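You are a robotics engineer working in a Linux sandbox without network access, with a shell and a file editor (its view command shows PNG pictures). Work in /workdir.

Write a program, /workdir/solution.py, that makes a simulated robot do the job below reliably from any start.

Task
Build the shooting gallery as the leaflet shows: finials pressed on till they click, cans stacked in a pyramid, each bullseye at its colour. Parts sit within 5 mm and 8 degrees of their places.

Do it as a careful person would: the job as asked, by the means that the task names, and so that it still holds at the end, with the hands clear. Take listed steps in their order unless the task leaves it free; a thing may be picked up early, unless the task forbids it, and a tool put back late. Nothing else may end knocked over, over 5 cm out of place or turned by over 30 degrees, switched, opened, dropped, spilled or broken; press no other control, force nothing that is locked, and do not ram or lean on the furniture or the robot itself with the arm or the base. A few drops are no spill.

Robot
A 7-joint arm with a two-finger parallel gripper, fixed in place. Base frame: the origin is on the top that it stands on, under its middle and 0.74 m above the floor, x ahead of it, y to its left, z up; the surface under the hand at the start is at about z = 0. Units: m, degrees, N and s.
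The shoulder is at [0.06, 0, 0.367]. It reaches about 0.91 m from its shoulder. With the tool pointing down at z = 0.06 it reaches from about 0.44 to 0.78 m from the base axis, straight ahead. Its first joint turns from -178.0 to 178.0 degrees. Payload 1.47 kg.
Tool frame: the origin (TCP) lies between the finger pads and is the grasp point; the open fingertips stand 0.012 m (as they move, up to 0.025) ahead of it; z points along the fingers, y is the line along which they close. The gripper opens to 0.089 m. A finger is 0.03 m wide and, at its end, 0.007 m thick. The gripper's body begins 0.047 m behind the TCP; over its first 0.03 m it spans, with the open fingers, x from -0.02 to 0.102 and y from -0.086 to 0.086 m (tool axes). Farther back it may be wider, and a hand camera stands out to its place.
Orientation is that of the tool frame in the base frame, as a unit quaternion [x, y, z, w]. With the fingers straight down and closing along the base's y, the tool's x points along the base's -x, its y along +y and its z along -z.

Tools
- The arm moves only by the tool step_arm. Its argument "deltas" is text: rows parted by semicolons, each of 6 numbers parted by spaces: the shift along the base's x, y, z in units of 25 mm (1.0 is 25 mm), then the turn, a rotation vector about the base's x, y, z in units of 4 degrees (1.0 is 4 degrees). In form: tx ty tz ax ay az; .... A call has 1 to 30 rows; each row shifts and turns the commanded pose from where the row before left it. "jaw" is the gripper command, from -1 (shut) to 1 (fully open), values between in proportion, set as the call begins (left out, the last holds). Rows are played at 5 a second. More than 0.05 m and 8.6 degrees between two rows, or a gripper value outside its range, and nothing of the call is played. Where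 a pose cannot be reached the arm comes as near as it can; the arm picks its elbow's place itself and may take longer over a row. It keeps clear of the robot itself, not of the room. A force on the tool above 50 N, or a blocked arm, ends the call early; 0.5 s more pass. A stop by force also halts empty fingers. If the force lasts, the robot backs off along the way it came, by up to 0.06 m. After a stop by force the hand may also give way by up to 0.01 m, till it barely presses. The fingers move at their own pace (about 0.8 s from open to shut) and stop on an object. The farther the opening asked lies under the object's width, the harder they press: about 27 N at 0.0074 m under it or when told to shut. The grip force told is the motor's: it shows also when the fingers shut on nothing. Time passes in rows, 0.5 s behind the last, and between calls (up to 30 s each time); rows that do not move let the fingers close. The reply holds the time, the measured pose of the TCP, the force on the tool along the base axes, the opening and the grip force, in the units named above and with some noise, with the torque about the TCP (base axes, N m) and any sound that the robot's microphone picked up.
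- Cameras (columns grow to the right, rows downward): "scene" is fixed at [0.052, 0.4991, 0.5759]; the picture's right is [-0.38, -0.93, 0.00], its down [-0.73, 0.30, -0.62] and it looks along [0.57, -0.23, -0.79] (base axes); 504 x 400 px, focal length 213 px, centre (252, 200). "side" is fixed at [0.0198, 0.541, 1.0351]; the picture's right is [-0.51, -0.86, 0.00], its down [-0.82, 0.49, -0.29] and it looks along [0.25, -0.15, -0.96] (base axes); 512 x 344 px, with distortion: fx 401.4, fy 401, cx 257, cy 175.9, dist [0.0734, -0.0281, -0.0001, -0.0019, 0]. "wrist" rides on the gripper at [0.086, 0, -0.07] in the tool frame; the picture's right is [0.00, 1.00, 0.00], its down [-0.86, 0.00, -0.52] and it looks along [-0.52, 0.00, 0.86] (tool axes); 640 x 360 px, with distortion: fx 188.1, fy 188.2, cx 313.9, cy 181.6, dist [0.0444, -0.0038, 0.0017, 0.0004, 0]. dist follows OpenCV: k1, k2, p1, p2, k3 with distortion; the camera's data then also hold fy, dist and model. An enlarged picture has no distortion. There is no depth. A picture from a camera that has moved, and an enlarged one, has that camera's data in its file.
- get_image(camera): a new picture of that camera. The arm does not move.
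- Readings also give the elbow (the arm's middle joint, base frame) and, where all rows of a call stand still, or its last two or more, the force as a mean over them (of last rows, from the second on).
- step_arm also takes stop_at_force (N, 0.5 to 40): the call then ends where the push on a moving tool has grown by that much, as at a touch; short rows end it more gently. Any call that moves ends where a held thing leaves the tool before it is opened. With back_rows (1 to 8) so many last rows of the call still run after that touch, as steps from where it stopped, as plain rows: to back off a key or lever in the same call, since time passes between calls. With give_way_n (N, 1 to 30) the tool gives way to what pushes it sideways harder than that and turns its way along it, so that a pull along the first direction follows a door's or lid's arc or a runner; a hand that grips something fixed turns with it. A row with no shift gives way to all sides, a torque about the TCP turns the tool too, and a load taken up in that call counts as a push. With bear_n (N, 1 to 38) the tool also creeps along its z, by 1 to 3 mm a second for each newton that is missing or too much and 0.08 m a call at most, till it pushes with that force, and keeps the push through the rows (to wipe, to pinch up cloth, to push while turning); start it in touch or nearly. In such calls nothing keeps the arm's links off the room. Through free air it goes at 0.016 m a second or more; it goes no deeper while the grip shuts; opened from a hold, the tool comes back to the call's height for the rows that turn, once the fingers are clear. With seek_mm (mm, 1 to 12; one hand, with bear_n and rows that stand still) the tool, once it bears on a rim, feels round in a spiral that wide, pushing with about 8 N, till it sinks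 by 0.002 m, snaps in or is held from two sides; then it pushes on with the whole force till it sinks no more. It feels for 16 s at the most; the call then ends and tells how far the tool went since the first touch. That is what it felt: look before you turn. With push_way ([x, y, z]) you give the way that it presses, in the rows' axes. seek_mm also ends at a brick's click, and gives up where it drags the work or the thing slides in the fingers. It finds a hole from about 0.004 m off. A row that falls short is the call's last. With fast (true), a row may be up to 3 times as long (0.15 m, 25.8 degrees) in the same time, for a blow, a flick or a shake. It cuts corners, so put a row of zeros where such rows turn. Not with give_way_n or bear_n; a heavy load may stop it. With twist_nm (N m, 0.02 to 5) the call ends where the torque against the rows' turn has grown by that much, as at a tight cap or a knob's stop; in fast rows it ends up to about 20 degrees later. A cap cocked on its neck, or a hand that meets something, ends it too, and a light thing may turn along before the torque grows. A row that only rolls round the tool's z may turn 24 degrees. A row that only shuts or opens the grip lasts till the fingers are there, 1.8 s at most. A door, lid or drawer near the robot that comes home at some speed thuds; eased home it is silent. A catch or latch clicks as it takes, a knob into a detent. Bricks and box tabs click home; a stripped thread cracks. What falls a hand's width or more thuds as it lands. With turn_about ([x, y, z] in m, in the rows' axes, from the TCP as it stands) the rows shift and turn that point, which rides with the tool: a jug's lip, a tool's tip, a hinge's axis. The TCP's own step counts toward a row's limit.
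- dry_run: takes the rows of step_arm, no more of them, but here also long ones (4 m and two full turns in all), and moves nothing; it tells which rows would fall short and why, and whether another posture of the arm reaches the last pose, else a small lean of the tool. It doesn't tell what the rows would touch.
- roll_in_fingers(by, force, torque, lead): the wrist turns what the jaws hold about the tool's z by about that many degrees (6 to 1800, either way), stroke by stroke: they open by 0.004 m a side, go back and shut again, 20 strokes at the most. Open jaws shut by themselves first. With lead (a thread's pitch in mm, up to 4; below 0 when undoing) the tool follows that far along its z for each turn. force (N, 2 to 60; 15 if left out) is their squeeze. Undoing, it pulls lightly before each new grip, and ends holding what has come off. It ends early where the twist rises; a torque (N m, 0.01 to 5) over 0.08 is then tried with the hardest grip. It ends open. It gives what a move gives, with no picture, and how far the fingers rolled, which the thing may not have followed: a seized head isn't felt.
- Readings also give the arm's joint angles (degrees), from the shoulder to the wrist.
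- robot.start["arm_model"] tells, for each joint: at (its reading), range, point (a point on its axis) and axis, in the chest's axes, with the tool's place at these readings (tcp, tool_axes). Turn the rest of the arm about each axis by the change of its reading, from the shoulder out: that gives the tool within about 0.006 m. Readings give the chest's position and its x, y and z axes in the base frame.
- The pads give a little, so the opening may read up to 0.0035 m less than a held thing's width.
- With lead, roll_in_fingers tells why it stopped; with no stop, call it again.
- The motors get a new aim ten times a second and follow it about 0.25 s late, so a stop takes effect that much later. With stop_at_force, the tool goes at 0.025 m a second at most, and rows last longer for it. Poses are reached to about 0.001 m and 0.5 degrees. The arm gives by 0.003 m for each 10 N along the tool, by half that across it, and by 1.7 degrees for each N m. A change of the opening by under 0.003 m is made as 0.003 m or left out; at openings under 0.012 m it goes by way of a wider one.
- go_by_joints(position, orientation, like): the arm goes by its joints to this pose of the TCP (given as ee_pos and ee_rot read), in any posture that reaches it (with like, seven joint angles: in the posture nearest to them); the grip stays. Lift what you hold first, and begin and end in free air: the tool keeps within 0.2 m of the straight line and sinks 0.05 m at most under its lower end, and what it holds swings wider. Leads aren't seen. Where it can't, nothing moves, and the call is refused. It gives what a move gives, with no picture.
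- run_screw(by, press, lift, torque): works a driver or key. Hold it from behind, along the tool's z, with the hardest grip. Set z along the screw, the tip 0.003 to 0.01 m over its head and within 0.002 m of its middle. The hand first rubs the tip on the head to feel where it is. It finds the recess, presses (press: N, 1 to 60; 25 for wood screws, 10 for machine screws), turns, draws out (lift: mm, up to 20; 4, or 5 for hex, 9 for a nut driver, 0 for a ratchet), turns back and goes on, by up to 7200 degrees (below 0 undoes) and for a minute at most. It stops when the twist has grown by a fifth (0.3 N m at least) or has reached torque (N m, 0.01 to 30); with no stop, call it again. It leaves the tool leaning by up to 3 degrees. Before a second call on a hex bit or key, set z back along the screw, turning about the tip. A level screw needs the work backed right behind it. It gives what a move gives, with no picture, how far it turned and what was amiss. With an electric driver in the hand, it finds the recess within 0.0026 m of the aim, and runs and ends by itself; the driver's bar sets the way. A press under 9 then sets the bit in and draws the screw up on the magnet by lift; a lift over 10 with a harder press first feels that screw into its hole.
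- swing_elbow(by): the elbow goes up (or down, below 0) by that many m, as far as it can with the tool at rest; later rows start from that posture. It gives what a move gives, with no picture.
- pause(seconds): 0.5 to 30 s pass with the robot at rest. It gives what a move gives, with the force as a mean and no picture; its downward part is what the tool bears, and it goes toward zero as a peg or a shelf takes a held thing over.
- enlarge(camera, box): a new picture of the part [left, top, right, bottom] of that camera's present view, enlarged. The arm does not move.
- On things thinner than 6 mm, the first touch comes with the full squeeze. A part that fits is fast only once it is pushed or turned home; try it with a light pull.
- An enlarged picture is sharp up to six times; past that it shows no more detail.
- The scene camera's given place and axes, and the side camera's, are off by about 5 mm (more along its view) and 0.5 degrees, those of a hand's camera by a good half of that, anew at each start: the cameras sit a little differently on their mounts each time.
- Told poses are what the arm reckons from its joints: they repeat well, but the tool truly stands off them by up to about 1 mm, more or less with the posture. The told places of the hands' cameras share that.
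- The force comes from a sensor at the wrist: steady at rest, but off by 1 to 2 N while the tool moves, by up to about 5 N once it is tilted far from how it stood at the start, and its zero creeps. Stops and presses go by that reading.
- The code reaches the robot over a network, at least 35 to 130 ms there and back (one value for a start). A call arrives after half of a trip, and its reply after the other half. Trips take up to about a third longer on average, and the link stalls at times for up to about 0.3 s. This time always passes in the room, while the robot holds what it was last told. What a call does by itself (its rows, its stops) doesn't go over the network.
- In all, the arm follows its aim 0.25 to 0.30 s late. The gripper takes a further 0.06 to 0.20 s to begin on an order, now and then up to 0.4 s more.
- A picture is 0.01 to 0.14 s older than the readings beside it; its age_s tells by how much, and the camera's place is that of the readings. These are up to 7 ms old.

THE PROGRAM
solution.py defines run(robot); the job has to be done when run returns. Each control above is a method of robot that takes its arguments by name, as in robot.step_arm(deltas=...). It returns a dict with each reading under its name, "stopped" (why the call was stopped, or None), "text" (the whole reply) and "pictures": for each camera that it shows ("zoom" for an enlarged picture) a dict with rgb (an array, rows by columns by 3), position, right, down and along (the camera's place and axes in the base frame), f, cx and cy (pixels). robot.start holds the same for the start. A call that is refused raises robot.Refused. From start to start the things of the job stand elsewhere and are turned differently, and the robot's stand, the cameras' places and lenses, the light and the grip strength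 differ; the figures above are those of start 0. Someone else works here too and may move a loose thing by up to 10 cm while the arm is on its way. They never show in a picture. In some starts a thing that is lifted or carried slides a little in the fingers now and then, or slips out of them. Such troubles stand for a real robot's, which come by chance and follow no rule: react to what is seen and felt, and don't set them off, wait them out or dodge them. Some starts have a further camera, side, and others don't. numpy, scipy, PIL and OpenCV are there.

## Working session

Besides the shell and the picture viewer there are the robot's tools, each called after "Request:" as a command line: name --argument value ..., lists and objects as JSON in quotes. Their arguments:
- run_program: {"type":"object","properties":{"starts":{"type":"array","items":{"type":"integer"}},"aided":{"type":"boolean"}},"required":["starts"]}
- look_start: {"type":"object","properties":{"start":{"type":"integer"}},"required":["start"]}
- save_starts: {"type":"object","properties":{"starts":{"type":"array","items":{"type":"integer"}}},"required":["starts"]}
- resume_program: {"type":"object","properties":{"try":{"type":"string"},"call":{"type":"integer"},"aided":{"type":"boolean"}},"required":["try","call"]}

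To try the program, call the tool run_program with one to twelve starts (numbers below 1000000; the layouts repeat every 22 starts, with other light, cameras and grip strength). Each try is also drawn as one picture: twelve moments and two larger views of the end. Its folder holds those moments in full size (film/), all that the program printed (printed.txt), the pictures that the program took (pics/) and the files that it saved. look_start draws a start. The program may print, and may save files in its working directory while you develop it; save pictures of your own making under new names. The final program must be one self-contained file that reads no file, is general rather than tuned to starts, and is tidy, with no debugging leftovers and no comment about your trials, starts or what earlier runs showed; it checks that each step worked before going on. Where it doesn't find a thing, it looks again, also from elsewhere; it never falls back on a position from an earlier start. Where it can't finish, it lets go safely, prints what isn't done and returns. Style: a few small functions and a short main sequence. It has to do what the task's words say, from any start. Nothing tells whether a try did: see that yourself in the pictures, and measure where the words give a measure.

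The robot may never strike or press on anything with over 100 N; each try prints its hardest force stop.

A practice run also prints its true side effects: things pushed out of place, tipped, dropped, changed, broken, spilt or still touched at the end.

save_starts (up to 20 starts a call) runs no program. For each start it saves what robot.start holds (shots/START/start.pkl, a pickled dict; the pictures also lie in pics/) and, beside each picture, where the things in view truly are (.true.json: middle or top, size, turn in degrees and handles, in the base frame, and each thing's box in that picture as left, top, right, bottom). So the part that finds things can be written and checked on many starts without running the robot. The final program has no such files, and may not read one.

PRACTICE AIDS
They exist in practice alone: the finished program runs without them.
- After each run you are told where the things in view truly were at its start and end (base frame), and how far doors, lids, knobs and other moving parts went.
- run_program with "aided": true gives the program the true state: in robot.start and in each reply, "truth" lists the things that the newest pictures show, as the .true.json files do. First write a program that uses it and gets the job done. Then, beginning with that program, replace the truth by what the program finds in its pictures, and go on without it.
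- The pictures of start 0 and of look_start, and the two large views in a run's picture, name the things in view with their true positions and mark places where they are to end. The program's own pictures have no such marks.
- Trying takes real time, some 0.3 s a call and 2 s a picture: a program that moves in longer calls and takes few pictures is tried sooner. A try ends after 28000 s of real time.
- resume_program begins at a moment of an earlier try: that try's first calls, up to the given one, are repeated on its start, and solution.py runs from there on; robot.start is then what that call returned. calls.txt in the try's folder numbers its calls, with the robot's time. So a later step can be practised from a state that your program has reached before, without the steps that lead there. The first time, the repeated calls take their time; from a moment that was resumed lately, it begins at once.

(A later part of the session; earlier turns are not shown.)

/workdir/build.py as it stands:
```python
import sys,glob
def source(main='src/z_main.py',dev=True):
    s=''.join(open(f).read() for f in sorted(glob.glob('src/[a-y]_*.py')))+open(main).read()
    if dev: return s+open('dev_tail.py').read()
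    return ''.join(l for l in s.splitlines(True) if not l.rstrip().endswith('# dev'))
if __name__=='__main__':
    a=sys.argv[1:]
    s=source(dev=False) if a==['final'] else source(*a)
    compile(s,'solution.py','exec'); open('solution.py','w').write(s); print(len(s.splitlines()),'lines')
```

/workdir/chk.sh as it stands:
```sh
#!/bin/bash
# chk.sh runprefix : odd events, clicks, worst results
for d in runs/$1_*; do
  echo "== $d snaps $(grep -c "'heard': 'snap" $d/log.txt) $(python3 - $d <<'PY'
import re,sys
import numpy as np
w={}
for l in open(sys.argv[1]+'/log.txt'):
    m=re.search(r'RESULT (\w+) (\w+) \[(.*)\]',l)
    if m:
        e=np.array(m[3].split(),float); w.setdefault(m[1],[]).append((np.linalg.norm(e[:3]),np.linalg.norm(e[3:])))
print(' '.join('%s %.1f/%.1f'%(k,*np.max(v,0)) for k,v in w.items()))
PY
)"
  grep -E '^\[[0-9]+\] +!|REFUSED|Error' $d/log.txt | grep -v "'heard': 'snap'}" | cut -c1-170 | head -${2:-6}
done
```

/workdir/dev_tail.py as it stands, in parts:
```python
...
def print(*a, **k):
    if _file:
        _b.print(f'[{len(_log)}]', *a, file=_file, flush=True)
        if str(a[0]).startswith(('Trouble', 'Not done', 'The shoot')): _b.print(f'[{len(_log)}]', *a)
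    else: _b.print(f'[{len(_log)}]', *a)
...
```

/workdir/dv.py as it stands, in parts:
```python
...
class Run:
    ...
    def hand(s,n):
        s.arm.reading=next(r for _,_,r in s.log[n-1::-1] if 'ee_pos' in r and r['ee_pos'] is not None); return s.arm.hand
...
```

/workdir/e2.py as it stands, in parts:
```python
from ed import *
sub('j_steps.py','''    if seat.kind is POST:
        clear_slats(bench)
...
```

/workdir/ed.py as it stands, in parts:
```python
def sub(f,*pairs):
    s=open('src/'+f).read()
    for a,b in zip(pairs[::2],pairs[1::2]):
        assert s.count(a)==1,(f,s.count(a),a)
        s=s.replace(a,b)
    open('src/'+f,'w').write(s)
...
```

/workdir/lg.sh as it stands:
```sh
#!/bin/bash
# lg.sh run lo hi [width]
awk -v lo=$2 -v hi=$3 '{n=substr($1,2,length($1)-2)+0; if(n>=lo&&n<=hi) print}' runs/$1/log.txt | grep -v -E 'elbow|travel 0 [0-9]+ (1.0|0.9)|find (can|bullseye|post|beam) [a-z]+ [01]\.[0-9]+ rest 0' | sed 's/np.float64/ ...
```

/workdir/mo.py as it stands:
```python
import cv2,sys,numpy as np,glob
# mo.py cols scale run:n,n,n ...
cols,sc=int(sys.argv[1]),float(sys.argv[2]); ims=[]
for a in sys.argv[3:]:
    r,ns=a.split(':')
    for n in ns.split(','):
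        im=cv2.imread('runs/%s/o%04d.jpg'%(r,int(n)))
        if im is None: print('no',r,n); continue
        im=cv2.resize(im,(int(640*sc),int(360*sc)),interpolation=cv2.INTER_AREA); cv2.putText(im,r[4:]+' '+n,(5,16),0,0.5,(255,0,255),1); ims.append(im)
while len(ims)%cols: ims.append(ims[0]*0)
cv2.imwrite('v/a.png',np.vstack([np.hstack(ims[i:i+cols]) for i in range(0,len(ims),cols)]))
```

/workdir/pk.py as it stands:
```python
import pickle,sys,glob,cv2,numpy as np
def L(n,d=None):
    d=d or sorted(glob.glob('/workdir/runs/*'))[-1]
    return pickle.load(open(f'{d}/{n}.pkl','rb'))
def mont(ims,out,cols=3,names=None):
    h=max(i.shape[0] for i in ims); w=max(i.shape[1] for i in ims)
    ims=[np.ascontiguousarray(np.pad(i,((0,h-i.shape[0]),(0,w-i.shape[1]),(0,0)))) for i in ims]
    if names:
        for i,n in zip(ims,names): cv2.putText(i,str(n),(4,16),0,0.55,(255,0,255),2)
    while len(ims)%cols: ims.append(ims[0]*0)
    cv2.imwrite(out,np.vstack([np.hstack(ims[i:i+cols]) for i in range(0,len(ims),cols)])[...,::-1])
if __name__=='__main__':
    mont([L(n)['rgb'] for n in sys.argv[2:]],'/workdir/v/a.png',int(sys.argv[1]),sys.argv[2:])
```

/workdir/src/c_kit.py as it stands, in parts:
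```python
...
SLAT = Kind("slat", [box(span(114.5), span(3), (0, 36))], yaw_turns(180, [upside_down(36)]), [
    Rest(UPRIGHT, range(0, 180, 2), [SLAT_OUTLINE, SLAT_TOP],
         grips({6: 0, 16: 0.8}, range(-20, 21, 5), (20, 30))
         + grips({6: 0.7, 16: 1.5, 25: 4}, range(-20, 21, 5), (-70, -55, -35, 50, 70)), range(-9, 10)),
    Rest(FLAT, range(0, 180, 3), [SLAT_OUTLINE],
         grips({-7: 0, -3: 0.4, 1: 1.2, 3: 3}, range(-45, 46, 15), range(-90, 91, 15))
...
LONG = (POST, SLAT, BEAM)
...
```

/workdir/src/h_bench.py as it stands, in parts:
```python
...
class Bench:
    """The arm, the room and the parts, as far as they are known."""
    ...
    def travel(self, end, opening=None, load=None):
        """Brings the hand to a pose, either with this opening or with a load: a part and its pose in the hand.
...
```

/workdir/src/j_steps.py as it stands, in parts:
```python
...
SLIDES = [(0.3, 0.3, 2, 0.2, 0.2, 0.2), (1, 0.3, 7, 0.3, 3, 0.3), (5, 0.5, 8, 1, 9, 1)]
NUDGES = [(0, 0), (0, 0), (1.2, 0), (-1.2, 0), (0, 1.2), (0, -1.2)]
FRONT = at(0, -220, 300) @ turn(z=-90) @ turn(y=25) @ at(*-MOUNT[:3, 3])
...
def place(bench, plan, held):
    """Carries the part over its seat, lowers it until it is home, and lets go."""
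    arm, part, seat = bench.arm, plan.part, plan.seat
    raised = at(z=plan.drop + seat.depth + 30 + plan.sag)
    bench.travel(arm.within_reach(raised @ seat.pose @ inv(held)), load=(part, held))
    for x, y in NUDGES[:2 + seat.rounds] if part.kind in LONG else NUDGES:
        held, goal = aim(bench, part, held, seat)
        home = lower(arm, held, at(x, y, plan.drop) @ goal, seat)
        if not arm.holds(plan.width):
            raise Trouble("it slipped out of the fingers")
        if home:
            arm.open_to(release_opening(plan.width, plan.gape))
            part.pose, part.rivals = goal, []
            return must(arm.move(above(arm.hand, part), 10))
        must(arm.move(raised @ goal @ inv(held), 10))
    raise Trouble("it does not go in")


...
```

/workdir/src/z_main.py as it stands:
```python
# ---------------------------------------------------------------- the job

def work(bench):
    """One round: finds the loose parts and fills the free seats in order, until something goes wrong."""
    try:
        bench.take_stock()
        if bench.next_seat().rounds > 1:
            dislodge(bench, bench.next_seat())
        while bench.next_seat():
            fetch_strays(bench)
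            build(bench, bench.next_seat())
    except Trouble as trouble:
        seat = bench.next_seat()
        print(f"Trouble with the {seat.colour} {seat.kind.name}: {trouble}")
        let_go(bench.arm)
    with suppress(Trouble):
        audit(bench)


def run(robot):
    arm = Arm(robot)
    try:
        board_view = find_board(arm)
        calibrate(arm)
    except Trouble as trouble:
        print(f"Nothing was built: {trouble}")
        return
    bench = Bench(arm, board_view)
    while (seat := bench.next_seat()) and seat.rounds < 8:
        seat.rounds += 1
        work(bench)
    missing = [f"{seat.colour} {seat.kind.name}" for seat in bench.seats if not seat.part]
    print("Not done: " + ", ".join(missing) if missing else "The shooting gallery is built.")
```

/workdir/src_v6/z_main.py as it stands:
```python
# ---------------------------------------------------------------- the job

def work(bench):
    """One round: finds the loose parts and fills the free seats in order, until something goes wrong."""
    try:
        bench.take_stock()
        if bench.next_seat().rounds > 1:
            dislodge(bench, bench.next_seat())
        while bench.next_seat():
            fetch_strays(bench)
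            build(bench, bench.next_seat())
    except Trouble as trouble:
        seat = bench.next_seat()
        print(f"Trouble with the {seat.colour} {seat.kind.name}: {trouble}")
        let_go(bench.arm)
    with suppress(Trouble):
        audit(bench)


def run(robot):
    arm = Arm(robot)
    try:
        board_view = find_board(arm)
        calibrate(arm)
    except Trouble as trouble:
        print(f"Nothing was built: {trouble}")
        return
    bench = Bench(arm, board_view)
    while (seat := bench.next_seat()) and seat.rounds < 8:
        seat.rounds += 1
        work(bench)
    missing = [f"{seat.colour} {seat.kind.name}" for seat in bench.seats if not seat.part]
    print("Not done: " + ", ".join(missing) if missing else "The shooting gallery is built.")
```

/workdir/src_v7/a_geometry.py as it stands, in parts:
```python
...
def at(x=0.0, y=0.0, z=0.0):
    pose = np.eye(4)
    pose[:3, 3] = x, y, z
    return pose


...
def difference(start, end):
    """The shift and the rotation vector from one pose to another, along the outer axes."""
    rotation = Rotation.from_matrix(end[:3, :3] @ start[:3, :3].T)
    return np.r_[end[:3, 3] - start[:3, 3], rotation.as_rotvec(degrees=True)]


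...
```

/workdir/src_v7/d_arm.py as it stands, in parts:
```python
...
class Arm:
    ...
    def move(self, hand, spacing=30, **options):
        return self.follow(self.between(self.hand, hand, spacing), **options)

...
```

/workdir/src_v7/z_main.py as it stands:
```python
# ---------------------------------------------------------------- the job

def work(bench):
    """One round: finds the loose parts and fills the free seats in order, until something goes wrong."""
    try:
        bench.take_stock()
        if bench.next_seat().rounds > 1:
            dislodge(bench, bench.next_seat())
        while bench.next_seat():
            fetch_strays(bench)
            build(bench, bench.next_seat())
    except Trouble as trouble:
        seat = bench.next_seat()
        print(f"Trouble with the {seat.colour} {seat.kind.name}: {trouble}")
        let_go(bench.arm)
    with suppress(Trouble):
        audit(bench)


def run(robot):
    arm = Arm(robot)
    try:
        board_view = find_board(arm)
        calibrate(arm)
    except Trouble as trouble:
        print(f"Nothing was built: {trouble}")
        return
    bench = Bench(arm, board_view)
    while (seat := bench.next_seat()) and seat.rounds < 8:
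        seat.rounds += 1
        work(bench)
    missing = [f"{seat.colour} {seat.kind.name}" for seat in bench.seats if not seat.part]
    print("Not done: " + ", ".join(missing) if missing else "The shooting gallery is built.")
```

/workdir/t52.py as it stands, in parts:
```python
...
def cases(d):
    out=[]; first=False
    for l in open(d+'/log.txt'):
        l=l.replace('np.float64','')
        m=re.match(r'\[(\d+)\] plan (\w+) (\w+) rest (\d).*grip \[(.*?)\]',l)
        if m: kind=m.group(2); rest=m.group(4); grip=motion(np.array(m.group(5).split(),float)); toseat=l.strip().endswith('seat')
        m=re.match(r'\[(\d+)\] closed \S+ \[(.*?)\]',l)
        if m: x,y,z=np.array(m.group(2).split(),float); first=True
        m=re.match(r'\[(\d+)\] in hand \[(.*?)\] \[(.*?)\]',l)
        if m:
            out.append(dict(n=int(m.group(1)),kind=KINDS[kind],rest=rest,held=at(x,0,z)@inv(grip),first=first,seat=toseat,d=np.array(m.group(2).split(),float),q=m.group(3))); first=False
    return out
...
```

Request:
run_program --starts '[141,134,30,7,13,10]'

```text
start 141: the program ran to its end; ended at 442 s after 241 calls; force stops 0; side effects: none; picture: runs/038_start141/film.png
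truly, at the start (base frame, m): grooved post middle [0.366, 0.232, 0.086], turned -45.0 degrees; grooved post middle [0.663, -0.065, 0.086], turned 135.0 degrees; green back slat middle [0.506, 0.074, 0.029], turned -45.0 degrees; teal back slat middle [0.2, 0.243, 0.029], turned 45.0 degrees; blue back slat middle [0.534, 0.103, 0.029], turned -45.0 degrees; red roof beam middle [0.674, -0.231, 0.017], turned 45.0 degrees; yellow bullseye middle [0.179, 0.136, 0.043], turned -45.0 degrees; red bullseye middle [0.301, 0.156, 0.043], turned -45.0 degrees; blue bullseye middle [0.25, 0.207, 0.043], turned -45.0 degrees; green bullseye middle [0.23, 0.086, 0.043], turned -45.0 degrees; orange toy can middle [0.615, -0.117, 0.025], turned -101.0 degrees; orange toy can middle [0.65, -0.175, 0.025], turned -82.0 degrees; orange toy can middle [0.556, -0.163, 0.025], turned -45.0 degrees; orange toy can middle [0.602, -0.209, 0.025], turned -45.0 degrees; orange toy can middle [0.506, -0.212, 0.025], turned -45.0 degrees; orange toy can middle [0.553, -0.259, 0.025], turned -45.0 degrees
truly, at the end (base frame, m): grooved post middle [0.373, 0.111, 0.089], turned -45.0 degrees; grooved post middle [0.542, -0.059, 0.089], turned 135.0 degrees; green back slat middle [0.458, 0.026, 0.047], turned -45.0 degrees; teal back slat middle [0.459, 0.025, 0.083], turned -45.0 degrees; blue back slat middle [0.458, 0.027, 0.119], turned -45.0 degrees; red roof beam middle [0.457, 0.026, 0.145], turned -45.0 degrees; yellow bullseye middle [0.179, 0.136, 0.043], turned -45.0 degrees; red bullseye middle [0.301, 0.156, 0.043], turned -45.0 degrees; blue bullseye middle [0.25, 0.207, 0.043], turned -45.0 degrees; green bullseye middle [0.23, 0.086, 0.043], turned -45.0 degrees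; orange toy can middle [0.615, -0.117, 0.025], turned -101.0 degrees; orange toy can middle [0.65, -0.175, 0.025], turned -82.0 degrees; orange toy can middle [0.556, -0.163, 0.025], turned -45.0 degrees; orange toy can middle [0.602, -0.209, 0.025], turned -45.0 degrees; orange toy can middle [0.506, -0.212, 0.025], turned -45.0 degrees; orange toy can middle [0.553, -0.259, 0.025], turned -45.0 degrees
[241] Not done: white finial, white finial, orange can, orange can, orange can, orange can, orange can, orange can, yellow bullseye, red bullseye, blue bullseye, green bullseye
calls 241 pictures 51 real s 434

start 134: the program ran to its end; ended at 438 s after 236 calls; force stops 0; side effects: none; picture: runs/038_start134/film.png
truly, at the start (base frame, m): grooved post middle [0.505, -0.423, 0.086], turned -180.0 degrees; grooved post middle [0.085, -0.423, 0.086], turned 0.0 degrees; green back slat middle [0.295, -0.41, 0.029], turned 180.0 degrees; teal back slat middle [0.63, -0.313, 0.029], turned -90.0 degrees; blue back slat middle [0.295, -0.45, 0.029], turned 180.0 degrees; red roof beam middle [-0.04, -0.313, 0.017], turned -90.0 degrees; yellow bullseye middle [0.57, -0.223, 0.043], turned 180.0 degrees; red bullseye middle [0.498, -0.323, 0.043], turned 180.0 degrees; blue bullseye middle [0.57, -0.323, 0.043], turned 180.0 degrees; green bullseye middle [0.498, -0.223, 0.043], turned 180.0 degrees; orange toy can middle [0.143, -0.4, 0.025], turned -147.0 degrees; orange toy can middle [0.031, -0.319, 0.025], turned -101.0 degrees; orange toy can middle [0.092, -0.278, 0.025], turned 180.0 degrees; orange toy can middle [0.026, -0.278, 0.025], turned 180.0 degrees; orange toy can middle [0.092, -0.208, 0.025], turned 180.0 degrees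; orange toy can middle [0.026, -0.208, 0.025], turned 180.0 degrees
truly, at the end (base frame, m): grooved post middle [0.415, -0.342, 0.089], turned -180.0 degrees; grooved post middle [0.175, -0.342, 0.089], turned 0.0 degrees; green back slat middle [0.295, -0.343, 0.047], turned -180.0 degrees; teal back slat middle [0.297, -0.343, 0.083], turned 0.0 degrees; blue back slat middle [0.296, -0.343, 0.119], turned -180.0 degrees; red roof beam middle [0.294, -0.343, 0.145], turned 0.0 degrees; yellow bullseye middle [0.57, -0.223, 0.043], turned -180.0 degrees; red bullseye middle [0.498, -0.323, 0.043], turned -180.0 degrees; blue bullseye middle [0.57, -0.323, 0.043], turned -180.0 degrees; green bullseye middle [0.498, -0.223, 0.043], turned -180.0 degrees; orange toy can middle [0.143, -0.4, 0.025], turned -147.0 degrees; orange toy can middle [0.031, -0.319, 0.025], turned -101.0 degrees; orange toy can middle [0.092, -0.278, 0.025], turned -180.0 degrees; orange toy can middle [0.026, -0.278, 0.025], turned -180.0 degrees; orange toy can middle [0.092, -0.208, 0.025], turned -180.0 degrees; orange toy can middle [0.026, -0.208, 0.025], turned -180.0 degrees
[236] Not done: white finial, white finial, orange can, orange can, orange can, orange can, orange can, orange can, yellow bullseye, red bullseye, blue bullseye, green bullseye
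calls 236 pictures 52 real s 425

start 30: the program ran to its end; ended at 417 s after 234 calls; force stops 0; side effects: none; picture: runs/038_start30/film.png
truly, at the start (base frame, m): grooved post middle [0.727, 0.129, 0.086], turned -135.0 degrees; grooved post middle [0.43, -0.168, 0.086], turned 45.0 degrees; green back slat middle [0.569, -0.011, 0.029], turned -135.0 degrees; teal back slat middle [0.738, 0.295, 0.029], turned -45.0 degrees; blue back slat middle [0.597, -0.039, 0.029], turned -135.0 degrees; red roof beam middle [0.264, -0.179, 0.017], turned -45.0 degrees; yellow bullseye middle [0.632, 0.316, 0.043], turned -135.0 degrees; red bullseye middle [0.651, 0.194, 0.043], turned -135.0 degrees; blue bullseye middle [0.702, 0.245, 0.043], turned -135.0 degrees; green bullseye middle [0.581, 0.265, 0.043], turned -135.0 degrees; orange toy can middle [0.455, -0.115, 0.025], turned 148.0 degrees; orange toy can middle [0.354, -0.106, 0.025], turned -58.0 degrees; orange toy can middle [0.325, -0.031, 0.025], turned 42.0 degrees; orange toy can middle [0.301, -0.132, 0.025], turned -131.0 degrees; orange toy can middle [0.283, -0.011, 0.025], turned -135.0 degrees; orange toy can middle [0.236, -0.058, 0.025], turned -135.0 degrees
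truly, at the end (base frame, m): grooved post middle [0.606, 0.122, 0.089], turned -135.0 degrees; grooved post middle [0.436, -0.048, 0.089], turned 45.0 degrees; green back slat middle [0.522, 0.038, 0.047], turned -135.0 degrees; teal back slat middle [0.521, 0.036, 0.083], turned 45.0 degrees; blue back slat middle [0.522, 0.038, 0.119], turned -135.0 degrees; red roof beam middle [0.522, 0.037, 0.145], turned 45.0 degrees; yellow bullseye middle [0.632, 0.316, 0.043], turned -135.0 degrees; red bullseye middle [0.651, 0.194, 0.043], turned -135.0 degrees; blue bullseye middle [0.702, 0.245, 0.043], turned -135.0 degrees; green bullseye middle [0.581, 0.265, 0.043], turned -135.0 degrees; orange toy can middle [0.455, -0.115, 0.025], turned 148.0 degrees; orange toy can middle [0.354, -0.106, 0.025], turned -58.0 degrees; orange toy can middle [0.325, -0.031, 0.025], turned 42.0 degrees; orange toy can middle [0.301, -0.132, 0.025], turned -131.0 degrees; orange toy can middle [0.283, -0.011, 0.025], turned -135.0 degrees; orange toy can middle [0.236, -0.058, 0.025], turned -135.0 degrees
[234] Not done: white finial, white finial, orange can, orange can, orange can, orange can, orange can, orange can, yellow bullseye, red bullseye, blue bullseye, green bullseye
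calls 234 pictures 52 real s 416

start 7: the program ran to its end; ended at 2424 s after 1175 calls; force stops 0; side effects: none; picture: runs/038_start7/film.png
truly, at the start (base frame, m): grooved post middle [0.655, -0.373, 0.086], turned -180.0 degrees; grooved post middle [0.235, -0.373, 0.086], turned 0.0 degrees; green back slat middle [0.445, -0.36, 0.029], turned -180.0 degrees; teal back slat middle [0.78, -0.263, 0.029], turned -90.0 degrees; blue back slat middle [0.445, -0.4, 0.029], turned -180.0 degrees; red roof beam middle [0.11, -0.263, 0.017], turned -90.0 degrees; yellow bullseye middle [0.72, -0.173, 0.043], turned -180.0 degrees; red bullseye middle [0.648, -0.273, 0.043], turned -180.0 degrees; blue bullseye middle [0.72, -0.273, 0.043], turned -180.0 degrees; green bullseye middle [0.648, -0.173, 0.043], turned -180.0 degrees; orange toy can middle [0.242, -0.298, 0.025], turned -180.0 degrees; orange toy can middle [0.188, -0.313, 0.025], turned 92.0 degrees; orange toy can middle [0.242, -0.228, 0.025], turned -180.0 degrees; orange toy can middle [0.171, -0.254, 0.025], turned -135.0 degrees; orange toy can middle [0.242, -0.158, 0.025], turned -180.0 degrees; orange toy can middle [0.176, -0.158, 0.025], turned -180.0 degrees
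truly, at the end (base frame, m): grooved post middle [0.565, -0.292, 0.089], turned 180.0 degrees; grooved post middle [0.325, -0.292, 0.089], turned 0.0 degrees; green back slat middle [0.445, -0.293, 0.047], turned 180.0 degrees; teal back slat middle [0.447, -0.292, 0.083], turned 0.0 degrees; blue back slat middle [0.444, -0.292, 0.119], turned 180.0 degrees; red roof beam middle [0.446, -0.292, 0.145], turned 0.0 degrees; yellow bullseye middle [0.72, -0.173, 0.043], turned 180.0 degrees; red bullseye middle [0.648, -0.273, 0.043], turned 180.0 degrees; blue bullseye middle [0.72, -0.273, 0.043], turned 180.0 degrees; green bullseye middle [0.648, -0.173, 0.043], turned 180.0 degrees; orange toy can middle [0.242, -0.298, 0.025], turned 180.0 degrees; orange toy can middle [0.188, -0.313, 0.025], turned 92.0 degrees; orange toy can middle [0.242, -0.228, 0.025], turned 180.0 degrees; orange toy can middle [0.171, -0.254, 0.025], turned -136.0 degrees; orange toy can middle [0.242, -0.158, 0.025], turned 180.0 degrees; orange toy can middle [0.176, -0.158, 0.025], turned 180.0 degrees
[182] Trouble with the teal slat: the arm was stopped in row 7: the held thing left the tool
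[327] Trouble with the teal slat: none was found
[504] Trouble with the teal slat: there is no way to grip it
[646] Trouble with the teal slat: there is no way to grip it
[833] Trouble with the teal slat: the arm was stopped in row 7: the held thing left the tool
[1087] Trouble with the red beam: the arm was stopped in row 5: the held thing left the tool
[1175] Not done: white finial, white finial, orange can, orange can, orange can, orange can, orange can, orange can, yellow bullseye, red bullseye, blue bullseye, green bullseye
calls 1175 pictures 369 real s 1937

start 13: the program ran to its end; ended at 499 s after 262 calls; force stops 0; side effects: none; picture: runs/038_start13/film.png
truly, at the start (base frame, m): grooved post middle [0.555, -0.423, 0.086], turned -180.0 degrees; grooved post middle [0.135, -0.423, 0.086], turned 0.0 degrees; green back slat middle [0.345, -0.41, 0.029], turned -180.0 degrees; teal back slat middle [0.68, -0.313, 0.029], turned -90.0 degrees; blue back slat middle [0.345, -0.45, 0.029], turned -180.0 degrees; red roof beam middle [0.01, -0.313, 0.017], turned -90.0 degrees; yellow bullseye middle [0.62, -0.223, 0.043], turned -180.0 degrees; red bullseye middle [0.548, -0.323, 0.043], turned -180.0 degrees; blue bullseye middle [0.62, -0.323, 0.043], turned -180.0 degrees; green bullseye middle [0.548, -0.223, 0.043], turned -180.0 degrees; orange toy can middle [0.142, -0.348, 0.025], turned -180.0 degrees; orange toy can middle [0.056, -0.323, 0.025], turned -67.0 degrees; orange toy can middle [0.156, -0.253, 0.025], turned -54.0 degrees; orange toy can middle [0.076, -0.278, 0.025], turned -180.0 degrees; orange toy can middle [0.142, -0.208, 0.025], turned -180.0 degrees; orange toy can middle [0.076, -0.208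, 0.025], turned -180.0 degrees
truly, at the end (base frame, m): grooved post middle [0.465, -0.342, 0.089], turned -180.0 degrees; grooved post middle [0.225, -0.342, 0.089], turned 0.0 degrees; green back slat middle [0.346, -0.342, 0.047], turned -180.0 degrees; teal back slat middle [0.345, -0.342, 0.083], turned 0.0 degrees; blue back slat middle [0.345, -0.342, 0.119], turned -180.0 degrees; red roof beam middle [0.345, -0.343, 0.145], turned 0.0 degrees; yellow bullseye middle [0.62, -0.223, 0.043], turned -180.0 degrees; red bullseye middle [0.548, -0.323, 0.043], turned -180.0 degrees; blue bullseye middle [0.62, -0.323, 0.043], turned -180.0 degrees; green bullseye middle [0.548, -0.223, 0.043], turned -180.0 degrees; orange toy can middle [0.142, -0.348, 0.025], turned -180.0 degrees; orange toy can middle [0.056, -0.323, 0.025], turned -67.0 degrees; orange toy can middle [0.156, -0.253, 0.025], turned -54.0 degrees; orange toy can middle [0.076, -0.278, 0.025], turned -180.0 degrees; orange toy can middle [0.142, -0.208, 0.025], turned -180.0 degrees; orange toy can middle [0.076, -0.208, 0.025], turned -180.0 degrees
[262] Not done: white finial, white finial, orange can, orange can, orange can, orange can, orange can, orange can, yellow bullseye, red bullseye, blue bullseye, green bullseye
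calls 262 pictures 54 real s 445

start 10: the program ran to its end; ended at 711 s after 355 calls; force stops 0; side effects: none; picture: runs/038_start10/film.png
truly, at the start (base frame, m): grooved post middle [0.555, -0.423, 0.086], turned -180.0 degrees; grooved post middle [0.135, -0.423, 0.086], turned 0.0 degrees; green back slat middle [0.345, -0.41, 0.029], turned 180.0 degrees; teal back slat middle [0.68, -0.313, 0.029], turned -90.0 degrees; blue back slat middle [0.345, -0.45, 0.029], turned 180.0 degrees; red roof beam middle [0.01, -0.313, 0.017], turned -90.0 degrees; yellow bullseye middle [0.62, -0.223, 0.043], turned 180.0 degrees; red bullseye middle [0.548, -0.323, 0.043], turned 180.0 degrees; blue bullseye middle [0.62, -0.323, 0.043], turned 180.0 degrees; green bullseye middle [0.548, -0.223, 0.043], turned 180.0 degrees; orange toy can middle [0.143, -0.335, 0.025], turned 102.0 degrees; orange toy can middle [0.076, -0.348, 0.025], turned 180.0 degrees; orange toy can middle [0.142, -0.278, 0.025], turned 180.0 degrees; orange toy can middle [0.084, -0.286, 0.025], turned -131.0 degrees; orange toy can middle [0.142, -0.208, 0.025], turned 180.0 degrees; orange toy can middle [0.076, -0.208, 0.025], turned 180.0 degrees
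truly, at the end (base frame, m): grooved post middle [0.465, -0.342, 0.089], turned -180.0 degrees; grooved post middle [0.225, -0.342, 0.089], turned -1.0 degrees; green back slat middle [0.346, -0.342, 0.047], turned 180.0 degrees; teal back slat middle [0.346, -0.342, 0.083], turned 0.0 degrees; blue back slat middle [0.344, -0.342, 0.119], turned 180.0 degrees; red roof beam middle [0.346, -0.343, 0.145], turned 0.0 degrees; yellow bullseye middle [0.62, -0.223, 0.043], turned 180.0 degrees; red bullseye middle [0.548, -0.323, 0.043], turned 180.0 degrees; blue bullseye middle [0.62, -0.323, 0.043], turned 180.0 degrees; green bullseye middle [0.548, -0.223, 0.043], turned 180.0 degrees; orange toy can middle [0.143, -0.335, 0.025], turned 102.0 degrees; orange toy can middle [0.076, -0.348, 0.025], turned 180.0 degrees; orange toy can middle [0.142, -0.278, 0.025], turned 180.0 degrees; orange toy can middle [0.084, -0.286, 0.025], turned -131.0 degrees; orange toy can middle [0.142, -0.208, 0.025], turned 180.0 degrees; orange toy can middle [0.076, -0.208, 0.025], turned 180.0 degrees
[185] Trouble with the blue slat: the arm was stopped in row 14: the held thing left the tool
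[355] Not done: white finial, white finial, orange can, orange can, orange can, orange can, orange can, orange can, yellow bullseye, red bullseye, blue bullseye, green bullseye
calls 355 pictures 94 real s 652
```

```bash
cd /workdir; ./chk.sh 038 2>&1 | cut -c1-170 | head -40; ./lg.sh 038_start7 165 1175 150 | grep -v -E '\] (find (can|bull|fin)|leaflet|lined|site|inspect (can|fin|bull))' | head -90
```

```text
== runs/038_start10 snaps 0 post 0.9/0.8 slat 0.5/2.1 beam 0.4/0.4
[185]   ! step_arm {'stopped': 'stopped in row 14: the held thing left the tool; the commanded pose is', 'heard': 'thud'}
== runs/038_start13 snaps 0 post 1.0/0.6 slat 0.8/1.8 beam 0.8/0.3
== runs/038_start134 snaps 0 post 1.4/0.7 slat 1.5/2.1 beam 0.6/0.1
== runs/038_start141 snaps 0 post 0.8/0.7 slat 1.4/2.2 beam 0.4/0.3
== runs/038_start30 snaps 0 post 0.9/0.7 slat 1.4/2.1 beam 0.5/0.3
== runs/038_start7 snaps 0 post 1.7/1.1 slat 1.3/2.2 beam 0.6/0.3
[52] REFUSED go_by_joints it found no way there; nothing moved
[182]   ! step_arm {'stopped': 'stopped in row 7: the held thing left the tool; the commanded pose is '}
[227] REFUSED go_by_joints it found no way there; nothing moved
[369] REFUSED go_by_joints it found no way there; nothing moved
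[498] REFUSED go_by_joints it found no way there; nothing moved
[546] REFUSED go_by_joints it found no way there; nothing moved
[165] in hand [ 0.04 -0.11 -2.22 0. -0.08 0.07] [0.9, 0.89, 0.87]
[170] lowered [ 0.58 -0.21 69.42 -0.34 -0.15 0.3 ] [-0.2, -0.6, -0.3] [0.05, -0.01, 0.0] 5.9
[173] in hand [ 0.04 -0.01 -1.76 -0. -0.08 0.03] [0.86, 0.87, 0.86]
[178] lowered [ 0.41 0.41 67.22 -0.04 0.02 -0.06] [-0.3, -0.6, -0.7] [0.08, -0.04, 0.02] 5.9
[182] ! step_arm {'stopped': 'stopped in row 7: the held thing left the tool; the commanded pose is '}
[182] Trouble with the teal slat: the arm was stopped in row 7: the held thing left the tool
[190] sight post [-0.01 0.28 0.08 0.1 -0.06 -0.54] 0.76 [0.61] 0
[190] RESULT post wood [ 0.25 0.36 -0.45 0.29 -0.05 -0.07]
[191] sight post [ 0.01 0.26 -0.3 -0.03 0.01 -0.03] 0.77 [0.61 0.6 ] 0
[191] RESULT post wood [ 0.16 0.69 -0.74 -0.31 -0.06 -0.5 ]
[227] REFUSED go_by_joints it found no way there; nothing moved
[234] find slat blue 0.86 rest 0 [ -2. 162. 0. 0. 0. 0.] rivals 0
[269] find slat blue 0.86 rest 0 [ -2. 162. 0. 0. 0. 0.] rivals 0
[285] inspect slat teal -378 29 1:0.44 1:0.44 1:0.44 1:0.44 1:0.37
[299] inspect slat teal -378 29 1:0.45 1:0.45 1:0.36 1:0.36
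[312] inspect slat teal -3 50 0:0.11 0:0.11 0:0.04 0:0.04
[327] inspect slat teal -339 28 0:0.05 0:0.04 0:-0.01 0:-0.01
[327] Trouble with the teal slat: none was found
[333] sight post [-0.02 0.2 -0.35 -0.11 0.05 0.1 ] 0.78 [0.59 0.58] 0
[333] RESULT post wood [ 0.23 0.55 -0.8 0.18 0. 0.03]
[334] sight post [-0.19 0.17 -0.36 -0.06 -0.06 -0.04] 0.78 [0.61] 0
[334] RESULT post wood [-0.03 0.86 -1.11 -0.37 -0.12 -0.54]
[369] REFUSED go_by_joints it found no way there; nothing moved
[376] find slat blue 0.82 rest 0 [ -1. 162. 0. -0. 0. 0.] rivals 0
[411] find slat blue 0.82 rest 0 [ -1. 162. 0. -0. 0. 0.] rivals 0
[427] inspect slat teal -378 29 1:0.44 1:0.44 1:0.44 1:0.44 1:0.37
[441] inspect slat teal -378 29 1:0.43 1:0.43 1:0.35 1:0.35
[454] inspect slat teal 0 50 0:0.11 0:0.11 0:0.04 0:0.04
[454] find slat teal 0.44 rest 1 [-377. 28. -8. -6. -6. 85.] 1:0.44 1:0.44 1:0.44 rivals 0
[454] drag [-397.23 -53.05 5.9 ] [-428.31 -137.51 5.9 ] 150 35
[459] touched [-1.57 0.53 -2.59 0.03 0.32 -0.06] [-1.3, -0.8, -0.1]
[461] dragged [-5.11 1.5 -2.52 0.13 0.56 0.03] [-2.5, -0.9, 5.7]
[498] REFUSED go_by_joints it found no way there; nothing moved
[504] find slat blue 0.79 rest 0 [ -1. 162. 0. -0. 0. 0.] rivals 0
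[504] find slat teal 0.98 rest 1 [-416. -54. -10. 0. -0. 86.] rivals 0
[504] Trouble with the teal slat: there is no way to grip it
[510] sight post [ 0.37 0.09 0.16 0.13 -0.05 -0.01] 0.76 [0.59] 0
[510] RESULT post wood [ 0.6 0.65 -0.65 0.32 -0.05 0.02]
[511] sight post [ 0.15 0.21 -0.01 0.04 0.01 -0.01] 0.77 [0.61] 0
[511] RESULT post wood [ 0.12 1.06 -1.12 -0.33 -0.1 -0.55]
[546] REFUSED go_by_joints it found no way there; nothing moved
[553] find slat blue 0.88 rest 0 [ -1. 162. 0. -0. 0. 0.] rivals 0
[553] find slat teal 0.98 rest 1 [-416. -54. -11. 0. -0. 86.] rivals 0
[553] drag [-433.84 -142.36 4.27] [-389.07 -362.86 4.27] 180 35
[561] touched [-1.34 1.02 -1.38 0.15 -0.2 -0.11] [-1.4, -0.6, 1.2]
[565] dragged [-3.17 -4.24 -0.96 -0.07 0.28 -0.04] [-1.2, -0.5, 6.5]
[604] REFUSED go_by_joints it found no way there; nothing moved
[611] find slat blue 0.85 rest 0 [ -1. 162. 0. 0. 0. 0.] rivals 0
[646] find slat blue 0.85 rest 0 [ -1. 162. 0. 0. 0. 0.] rivals 0
[646] find slat teal 1.00 rest 1 [-381. -279. -11. -0. 0. 91.] rivals 0
[646] Trouble with the teal slat: there is no way to grip it
[653] sight post [-0.22 0.31 0.09 0.17 -0.08 -0.12] 0.77 [0.6] 0
[653] RESULT post wood [ 0.39 0.96 -0.55 0.49 -0.13 -0.1 ]
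[654] sight post [-0.13 0.12 0.13 0.04 -0.02 0.12] 0.77 [0.59] 0
[654] RESULT post wood [-0.01 1.18 -1. -0.29 -0.13 -0.43]
[690] REFUSED go_by_joints it found no way there; nothing moved
[696] find slat blue 0.86 rest 0 [ -2. 162. -0. 0. 0. 0.] rivals 0
[730] find slat blue 0.86 rest 0 [ -2. 162. -0. 0. 0. 0.] rivals 0
[730] find slat teal 0.99 rest 1 [-381. -279. -11. -0. 0. 91.] rivals 0
[730] drag [-390.55 -332. 3.95] [-300.57 -329.89 3.95] -150 35
[737] touched [-0.43 0.57 -0.9 0.18 0.12 0.14] [-0.6, -0.5, 1.5]
[739] dragged [-3.54 2.3 -1.01 -0.08 0.39 -0.07] [0.2, -0.6, 5.8]
[777] REFUSED go_by_joints it found no way there; nothing moved
[784] find slat blue 0.84 rest 0 [ -1. 162. 0. -0. 0. 0.] rivals 0
[819] find slat blue 0.84 rest 0 [ -1. 162. 0. -0. 0. 0.] rivals 0
[819] find slat teal 1.00 rest 1 [-299. -276. -11. -0. -0. 97.] rivals 0
[819] plan slat teal rest 1 cost 1.6 grip [ 0. -2.7 18. 0. -127.3 -127.3] pick [-299. -276. -10.] yaw 97 tilt 0 roll 0 30 [ 0. 72. 131.]
[824] sight slat [ 0.32 -0.13 -0.72 0. -0. 0.01] 0.96 [] 1
[831] closed 36.0 [ 0.54 0.41 -0.11] [0.2, -1.0, 0.0] [0.18, 0.03, -0.01] 27.6
[832] lifted 36.0 [0.1, -0.8, -0.7] [0.11, 0.02, -0.01]
[833] ! step_arm {'stopped': 'stopped in row 7: the held thing left the tool; the commanded pose is '}
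[833] Trouble with the teal slat: the arm was stopped in row 7: the held thing left the tool
[840] sight post [ 0.21 0.07 -0.16 -0.22 0.13 0.33] 0.78 [0.61] 0
[840] RESULT post wood [ 0.59 1.02 -0.71 0.28 -0.01 0.22]
[841] sight post [-0.05 0.14 -0.1 -0.1 0. -0.12] 0.77 [0.62] 0
[841] RESULT post wood [-0.05 1.32 -1.1 -0.39 -0.13 -0.55]
[877] REFUSED go_by_joints it found no way there; nothing moved
[884] find slat blue 0.87 rest 0 [ -1. 162. -0. 0. 0. 0.] rivals 0
[918] find slat blue 0.87 rest 0 [ -1. 162. -0. 0. 0. 0.] rivals 0
[918] find slat teal 0.99 rest 1 [-279. -272. -11. -0. -0. 101.] rivals 0
[918] plan slat teal rest 1 cost 1.8 grip [ 0. -2.7 18. -90. 0. 0. ] pick [-279. -272. -10.] yaw 101 tilt 0 roll 0 49 [-180. -190.59 18. ]
[923] sight slat [ 0.3 -0.34 -0.49 0. 0. -0.04] 0.96 [] 1
[927] closed 36.0 [ 0.22 0.09 -0.01] [-0.1, -0.7, -0.4] [0.13, 0.03, 0.02] 27.7
[928] lifted 36.0 [0.2, -0.9, -1.1] [0.12, 0.04, 0.0]
[933] in hand [ 0.07 0.06 -0.06 0. 0.1 0.05] [0.98, 0.98, 0.99]
[938] lowered [-0.23 0.5 -7.65 -0.09 0.08 -0.13] [-0.3, -1.0, -1.4] [0.02, 0.0, 0.03] 36.0
[977] REFUSED go_by_joints it found no way there; nothing moved
[984] find slat blue 0.87 rest 0 [ -1. 162. -0. 0. 0. 0.] rivals 0
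[984] find slat teal 0.99 rest 1 [-181. -163. -11. 0. 0. -1.] rivals 0
[984] plan slat teal rest 1 cost 1.2 grip [ 0. -2.7 18. 0. -127.3 -127.3] pick [-181. -163. -11.] yaw 179 tilt 0 roll 0 142 [ 0. 72. 131.]
```

```bash
cd /workdir; awk '{n=substr($1,2,length($1)-2)+0; if(n>=140&&n<=184) print}' runs/038_start7/log.txt | sed 's/np.float64//g; s/  */ /g' | cut -c1-170; python3 - <<'E'
import sys; sys.path.insert(0,'/workdir')
from dv import *
R=Run('runs/038_start7')
for n in range(159,186):
    name,kw,r=R.log[n-1]
    if 'ee_pos' in r and r['ee_pos'] is not None: print(n,name,kw.get('deltas','').count(';')+1,{k:v for k,v in kw.items() if k in('stop_at_force','jaw')},difference(np.eye(4),R.hand(n)).round(1),r['wrist_force'],round(r['opening']*1000,1),str(r['stopped'])[:50],r.get('heard'))
E
python3 mo.py 2 1.0 038_start7:164,165,172,173
```

```text
[140] lowered [-0.29 1.01 -1.26 0.1 -0.04 0. ] [0.0, -0.5, -0.4] [0.04, -0.03, 0.0] 5.9
[142] travel 0 0 1.0 9.6 [ -0. -101.91 250.25]
[145] elbow [ -7. -11. 0. 139. -28. 52. -79.] [-10. -11. 3. 139. -31. 53. -77.] 262.3
[148] sight slat [ 0. 0.24 1.32 2.16 0.14 -0.01] 1.0 [] 0
[148] RESULT slat green [ 0. 0.24 1.32 2.16 0.14 -0.01]
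[148] plan slat teal rest 0 cost 6.3 grip [ 54.9 -0. 19.5 23.5 -0. 178.5] pick [-335. -30. 22.] yaw 89 tilt 16 roll 5 6 seat
[149] travel 0 0 1.0 15.6 [-334.69 -29.71 57.01]
[152] elbow [-28. 61. -2. 37. 10. 76. 74.] [-9. 59. -8. 37. -7. 76. 80.] 281.8
[155] sight slat [-0.04 1.85 0.01 0. -0. 0.02] 0.77 [] 0
[159] closed 5.9 [-0.18 0.07 -0.13] [-2.3, -0.4, -0.3] [0.0, 0.14, 0.05] 26.8
[160] lifted 5.9 [0.3, -0.8, -1.2] [0.08, 0.05, -0.01]
[160] travel 0 0 1.0 6.3 [ 54.72 54. 253.2 ]
[165] in hand [ 0.04 -0.11 -2.22 0. -0.08 0.07] [0.9, 0.89, 0.87]
[169] lined up [ 0.88 0.49 -0.08 -0.34 -0.15 0.3 ]
[170] lowered [ 0.58 -0.21 69.42 -0.34 -0.15 0.3 ] [-0.2, -0.6, -0.3] [0.05, -0.01, 0.0] 5.9
[173] in hand [ 0.04 -0.01 -1.76 -0. -0.08 0.03] [0.86, 0.87, 0.86]
[177] lined up [ 0.31 0.12 -0.38 0.07 0.02 -0.07]
[178] lowered [ 0.41 0.41 67.22 -0.04 0.02 -0.06] [-0.3, -0.6, -0.7] [0.08, -0.04, 0.02] 5.9
[179] travel 0 0 1.0 30 [-334.71 -27.86 132.55]
[182] ! step_arm {'stopped': 'stopped in row 7: the held thing left the tool; the commanded pose is '}
[182] Trouble with the teal slat: the arm was stopped in row 7: the held thing left the tool
[184] travel 0 0 1.0 30 [ -0. -101.91 250.25]
159 step_arm 3 {'jaw': -1.0} [-334.   -27.7   22.3   15.6   -8.1   88.8] [-2.3, -0.4, -0.3] 5.9 None None
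160 step_arm 5 {} [-335.6  -27.6   40.    15.9   -7.8   88.7] [0.3, -0.8, -1.2] 5.9 None None
161 step_arm 20 {} [-115.5   16.9  252.5   19.4   -3.4  138.6] [0.0, -0.4, -0.8] 5.9 None None
162 step_arm 8 {} [ 54.6  53.9 253.2  23.6  -0.5 178.3] [-0.3, -0.3, -0.6] 5.9 None None
163 step_arm 3 {} [  54.7   54.6  253.1  -23.6   -0.4 -178.3] [-0.2, -0.4, -0.4] 5.9 None None
166 step_arm 11 {'stop_at_force': 10} [ 55.2  53.6 156.4  23.4  -0.3 178.3] [-0.2, -0.4, -0.5] 5.9 None None
167 step_arm 2 {} [ 54.2  53.8 155.3  23.4   0.4 178.3] [0.0, -0.3, -0.4] 5.9 None None
168 step_arm 2 {} [ 54.2  53.8 156.1  24.1  -0.5 178.2] [0.0, -0.6, -0.6] 5.9 None None
169 step_arm 2 {} [  55.5   54.9  155.9  -23.4   -0.6 -178.3] [-0.1, -0.4, -0.7] 5.9 None None
170 step_arm 19 {'stop_at_force': 5} [  55.2   54.2  145.4  -23.4   -0.6 -178.3] [-0.2, -0.6, -0.3] 5.9 stopped in row 4: the force on the tool changed by None
171 step_arm 12 {} [ 55.3  54.4 255.4  23.2  -0.3 178.2] [-0.3, -0.3, -0.4] 5.9 None None
174 step_arm 11 {'stop_at_force': 10} [ 55.2  54.8 157.9  23.8  -0.7 178.4] [-0.2, -0.4, -0.4] 5.9 None None
175 step_arm 2 {} [ 54.1  54.2 157.2  23.7   0.6 178.3] [-0.1, -0.6, -0.4] 5.9 None None
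176 step_arm 2 {} [ 54.9  53.2 158.2  23.7  -0.1 178.3] [-0.1, -0.4, -0.6] 5.9 None None
177 step_arm 2 {} [ 55.   54.1 157.1  23.7  -0.1 178.3] [-0.2, -0.5, -0.4] 5.9 None None
178 step_arm 19 {'stop_at_force': 5} [ 55.1  54.4 144.7  23.7   0.  178.3] [-0.3, -0.6, -0.7] 5.9 stopped in row 4: the force on the tool changed by None
179 step_arm 13 {} [ 54.9  54.8 258.2  23.7  -0.1 178.3] [-0.2, -0.5, -0.4] 5.9 None None
180 step_arm 13 {} [-157.9    6.7  257.6   18.8   -4.6  128.8] [0.0, -0.6, -1.0] 5.9 None None
181 step_arm 8 {} [-325.9  -29.3  258.2   15.3   -7.8   89. ] [-0.1, -0.8, -1.1] 5.9 None None
182 step_arm 7 {} [-335.4  -26.9  133.1   15.9   -8.    88.4] [0.2, -0.5, -0.7] 0.0 stopped in row 7: the held thing left the tool; th None
183 step_arm 3 {'jaw': -0.7072072072072072} [-335.4  -26.9  133.2   15.9   -8.    88.4] [0.2, -0.5, -0.7] 12.8 None None
184 step_arm 6 {'stop_at_force': 15} [-335.1  -27.2  183.    15.9   -8.    88.4] [-0.2, -0.8, -0.8] 12.8 None None
185 step_arm 30 {} [-159.3  -66.   250.4    8.2   -3.9 -178.2] [0.3, -0.7, -0.3] 12.8 None None
```

View /workdir/v/a.png

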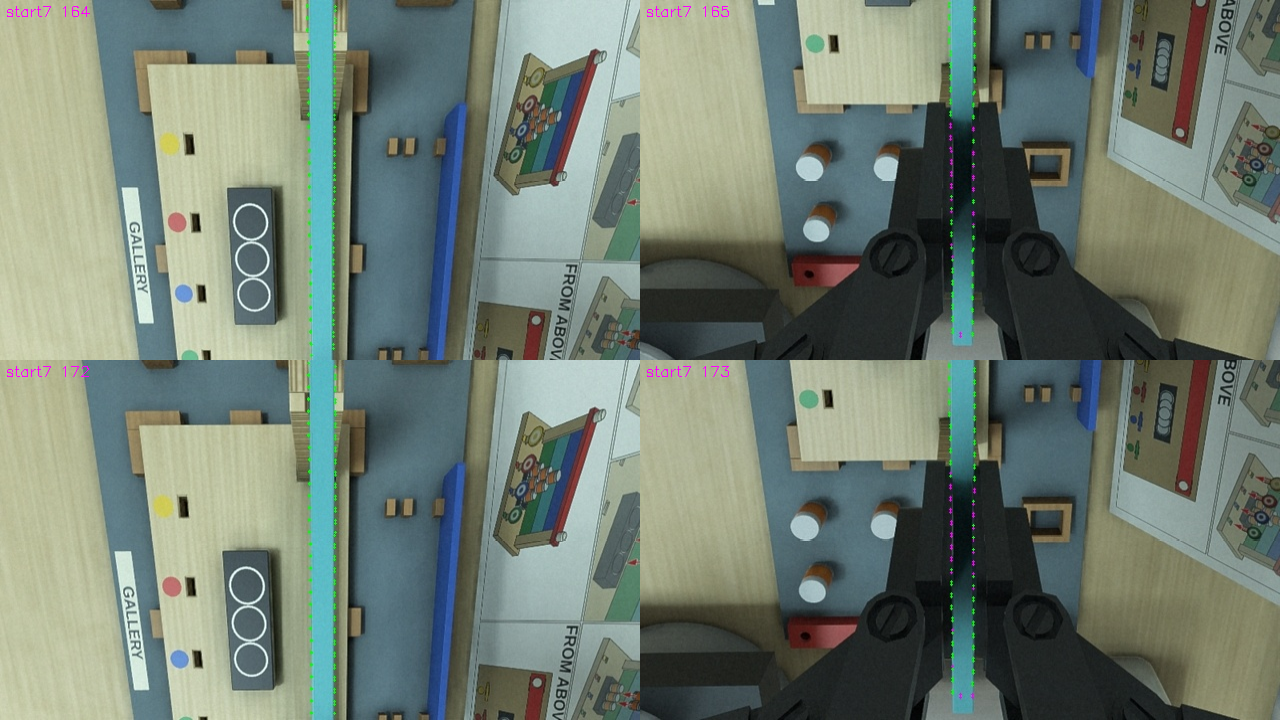

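```bash
cd /workdir; cat > e3.py <<'E'
from ed import *
sub('j_steps.py','''    for x, y in NUDGES[:2 + seat.rounds] if part.kind in LONG else NUDGES:
''','''    for x, y in NUDGES:
''','''(1.2, 0), (-1.2, 0), (0, 1.2)''','''(1.5, 0), (-1.5, 0), (0, 1.2)''')
E
python3 e3.py; cat > x/pivot_tail.py <<'E'


from collections import Counter
_place, _count = place, Counter()
def place(bench, plan, held):
    arm, seat = bench.arm, plan.seat
    if plan.part.kind is SLAT and seat in bench.seats and not _count[seat]:
        _count[seat] += 1
        pose = at(z=seat.depth + 30) @ seat.pose @ inv(held)
        pose = at(14 * np.sign(pose[0, 0]), 9) @ pose
        bench.travel(at(z=40) @ pose, load=(plan.part, held))
        depth = {"green": 30, "teal": 20, "blue": 12}[seat.colour] if int(abs(arm.mount[0, 3]) * 1e4) % 2 else {"green": 14, "teal": 32, "blue": 24}[seat.colour]
        arm.move(at(z=-30 - depth) @ pose, 3, stop_at_force=8)
        print('test pivot', depth, difference(pose, arm.hand).round(1))
        arm.move(at(z=60) @ pose, 10)
    return _place(bench, plan, held)
Bench.next_seat = lambda self: next((seat for seat in self.seats[:5] if not seat.part), None)
E
cat src/z_main.py x/pivot_tail.py > x/pivot.py; python3 build.py x/pivot.py
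```

```text
2017 lines
```

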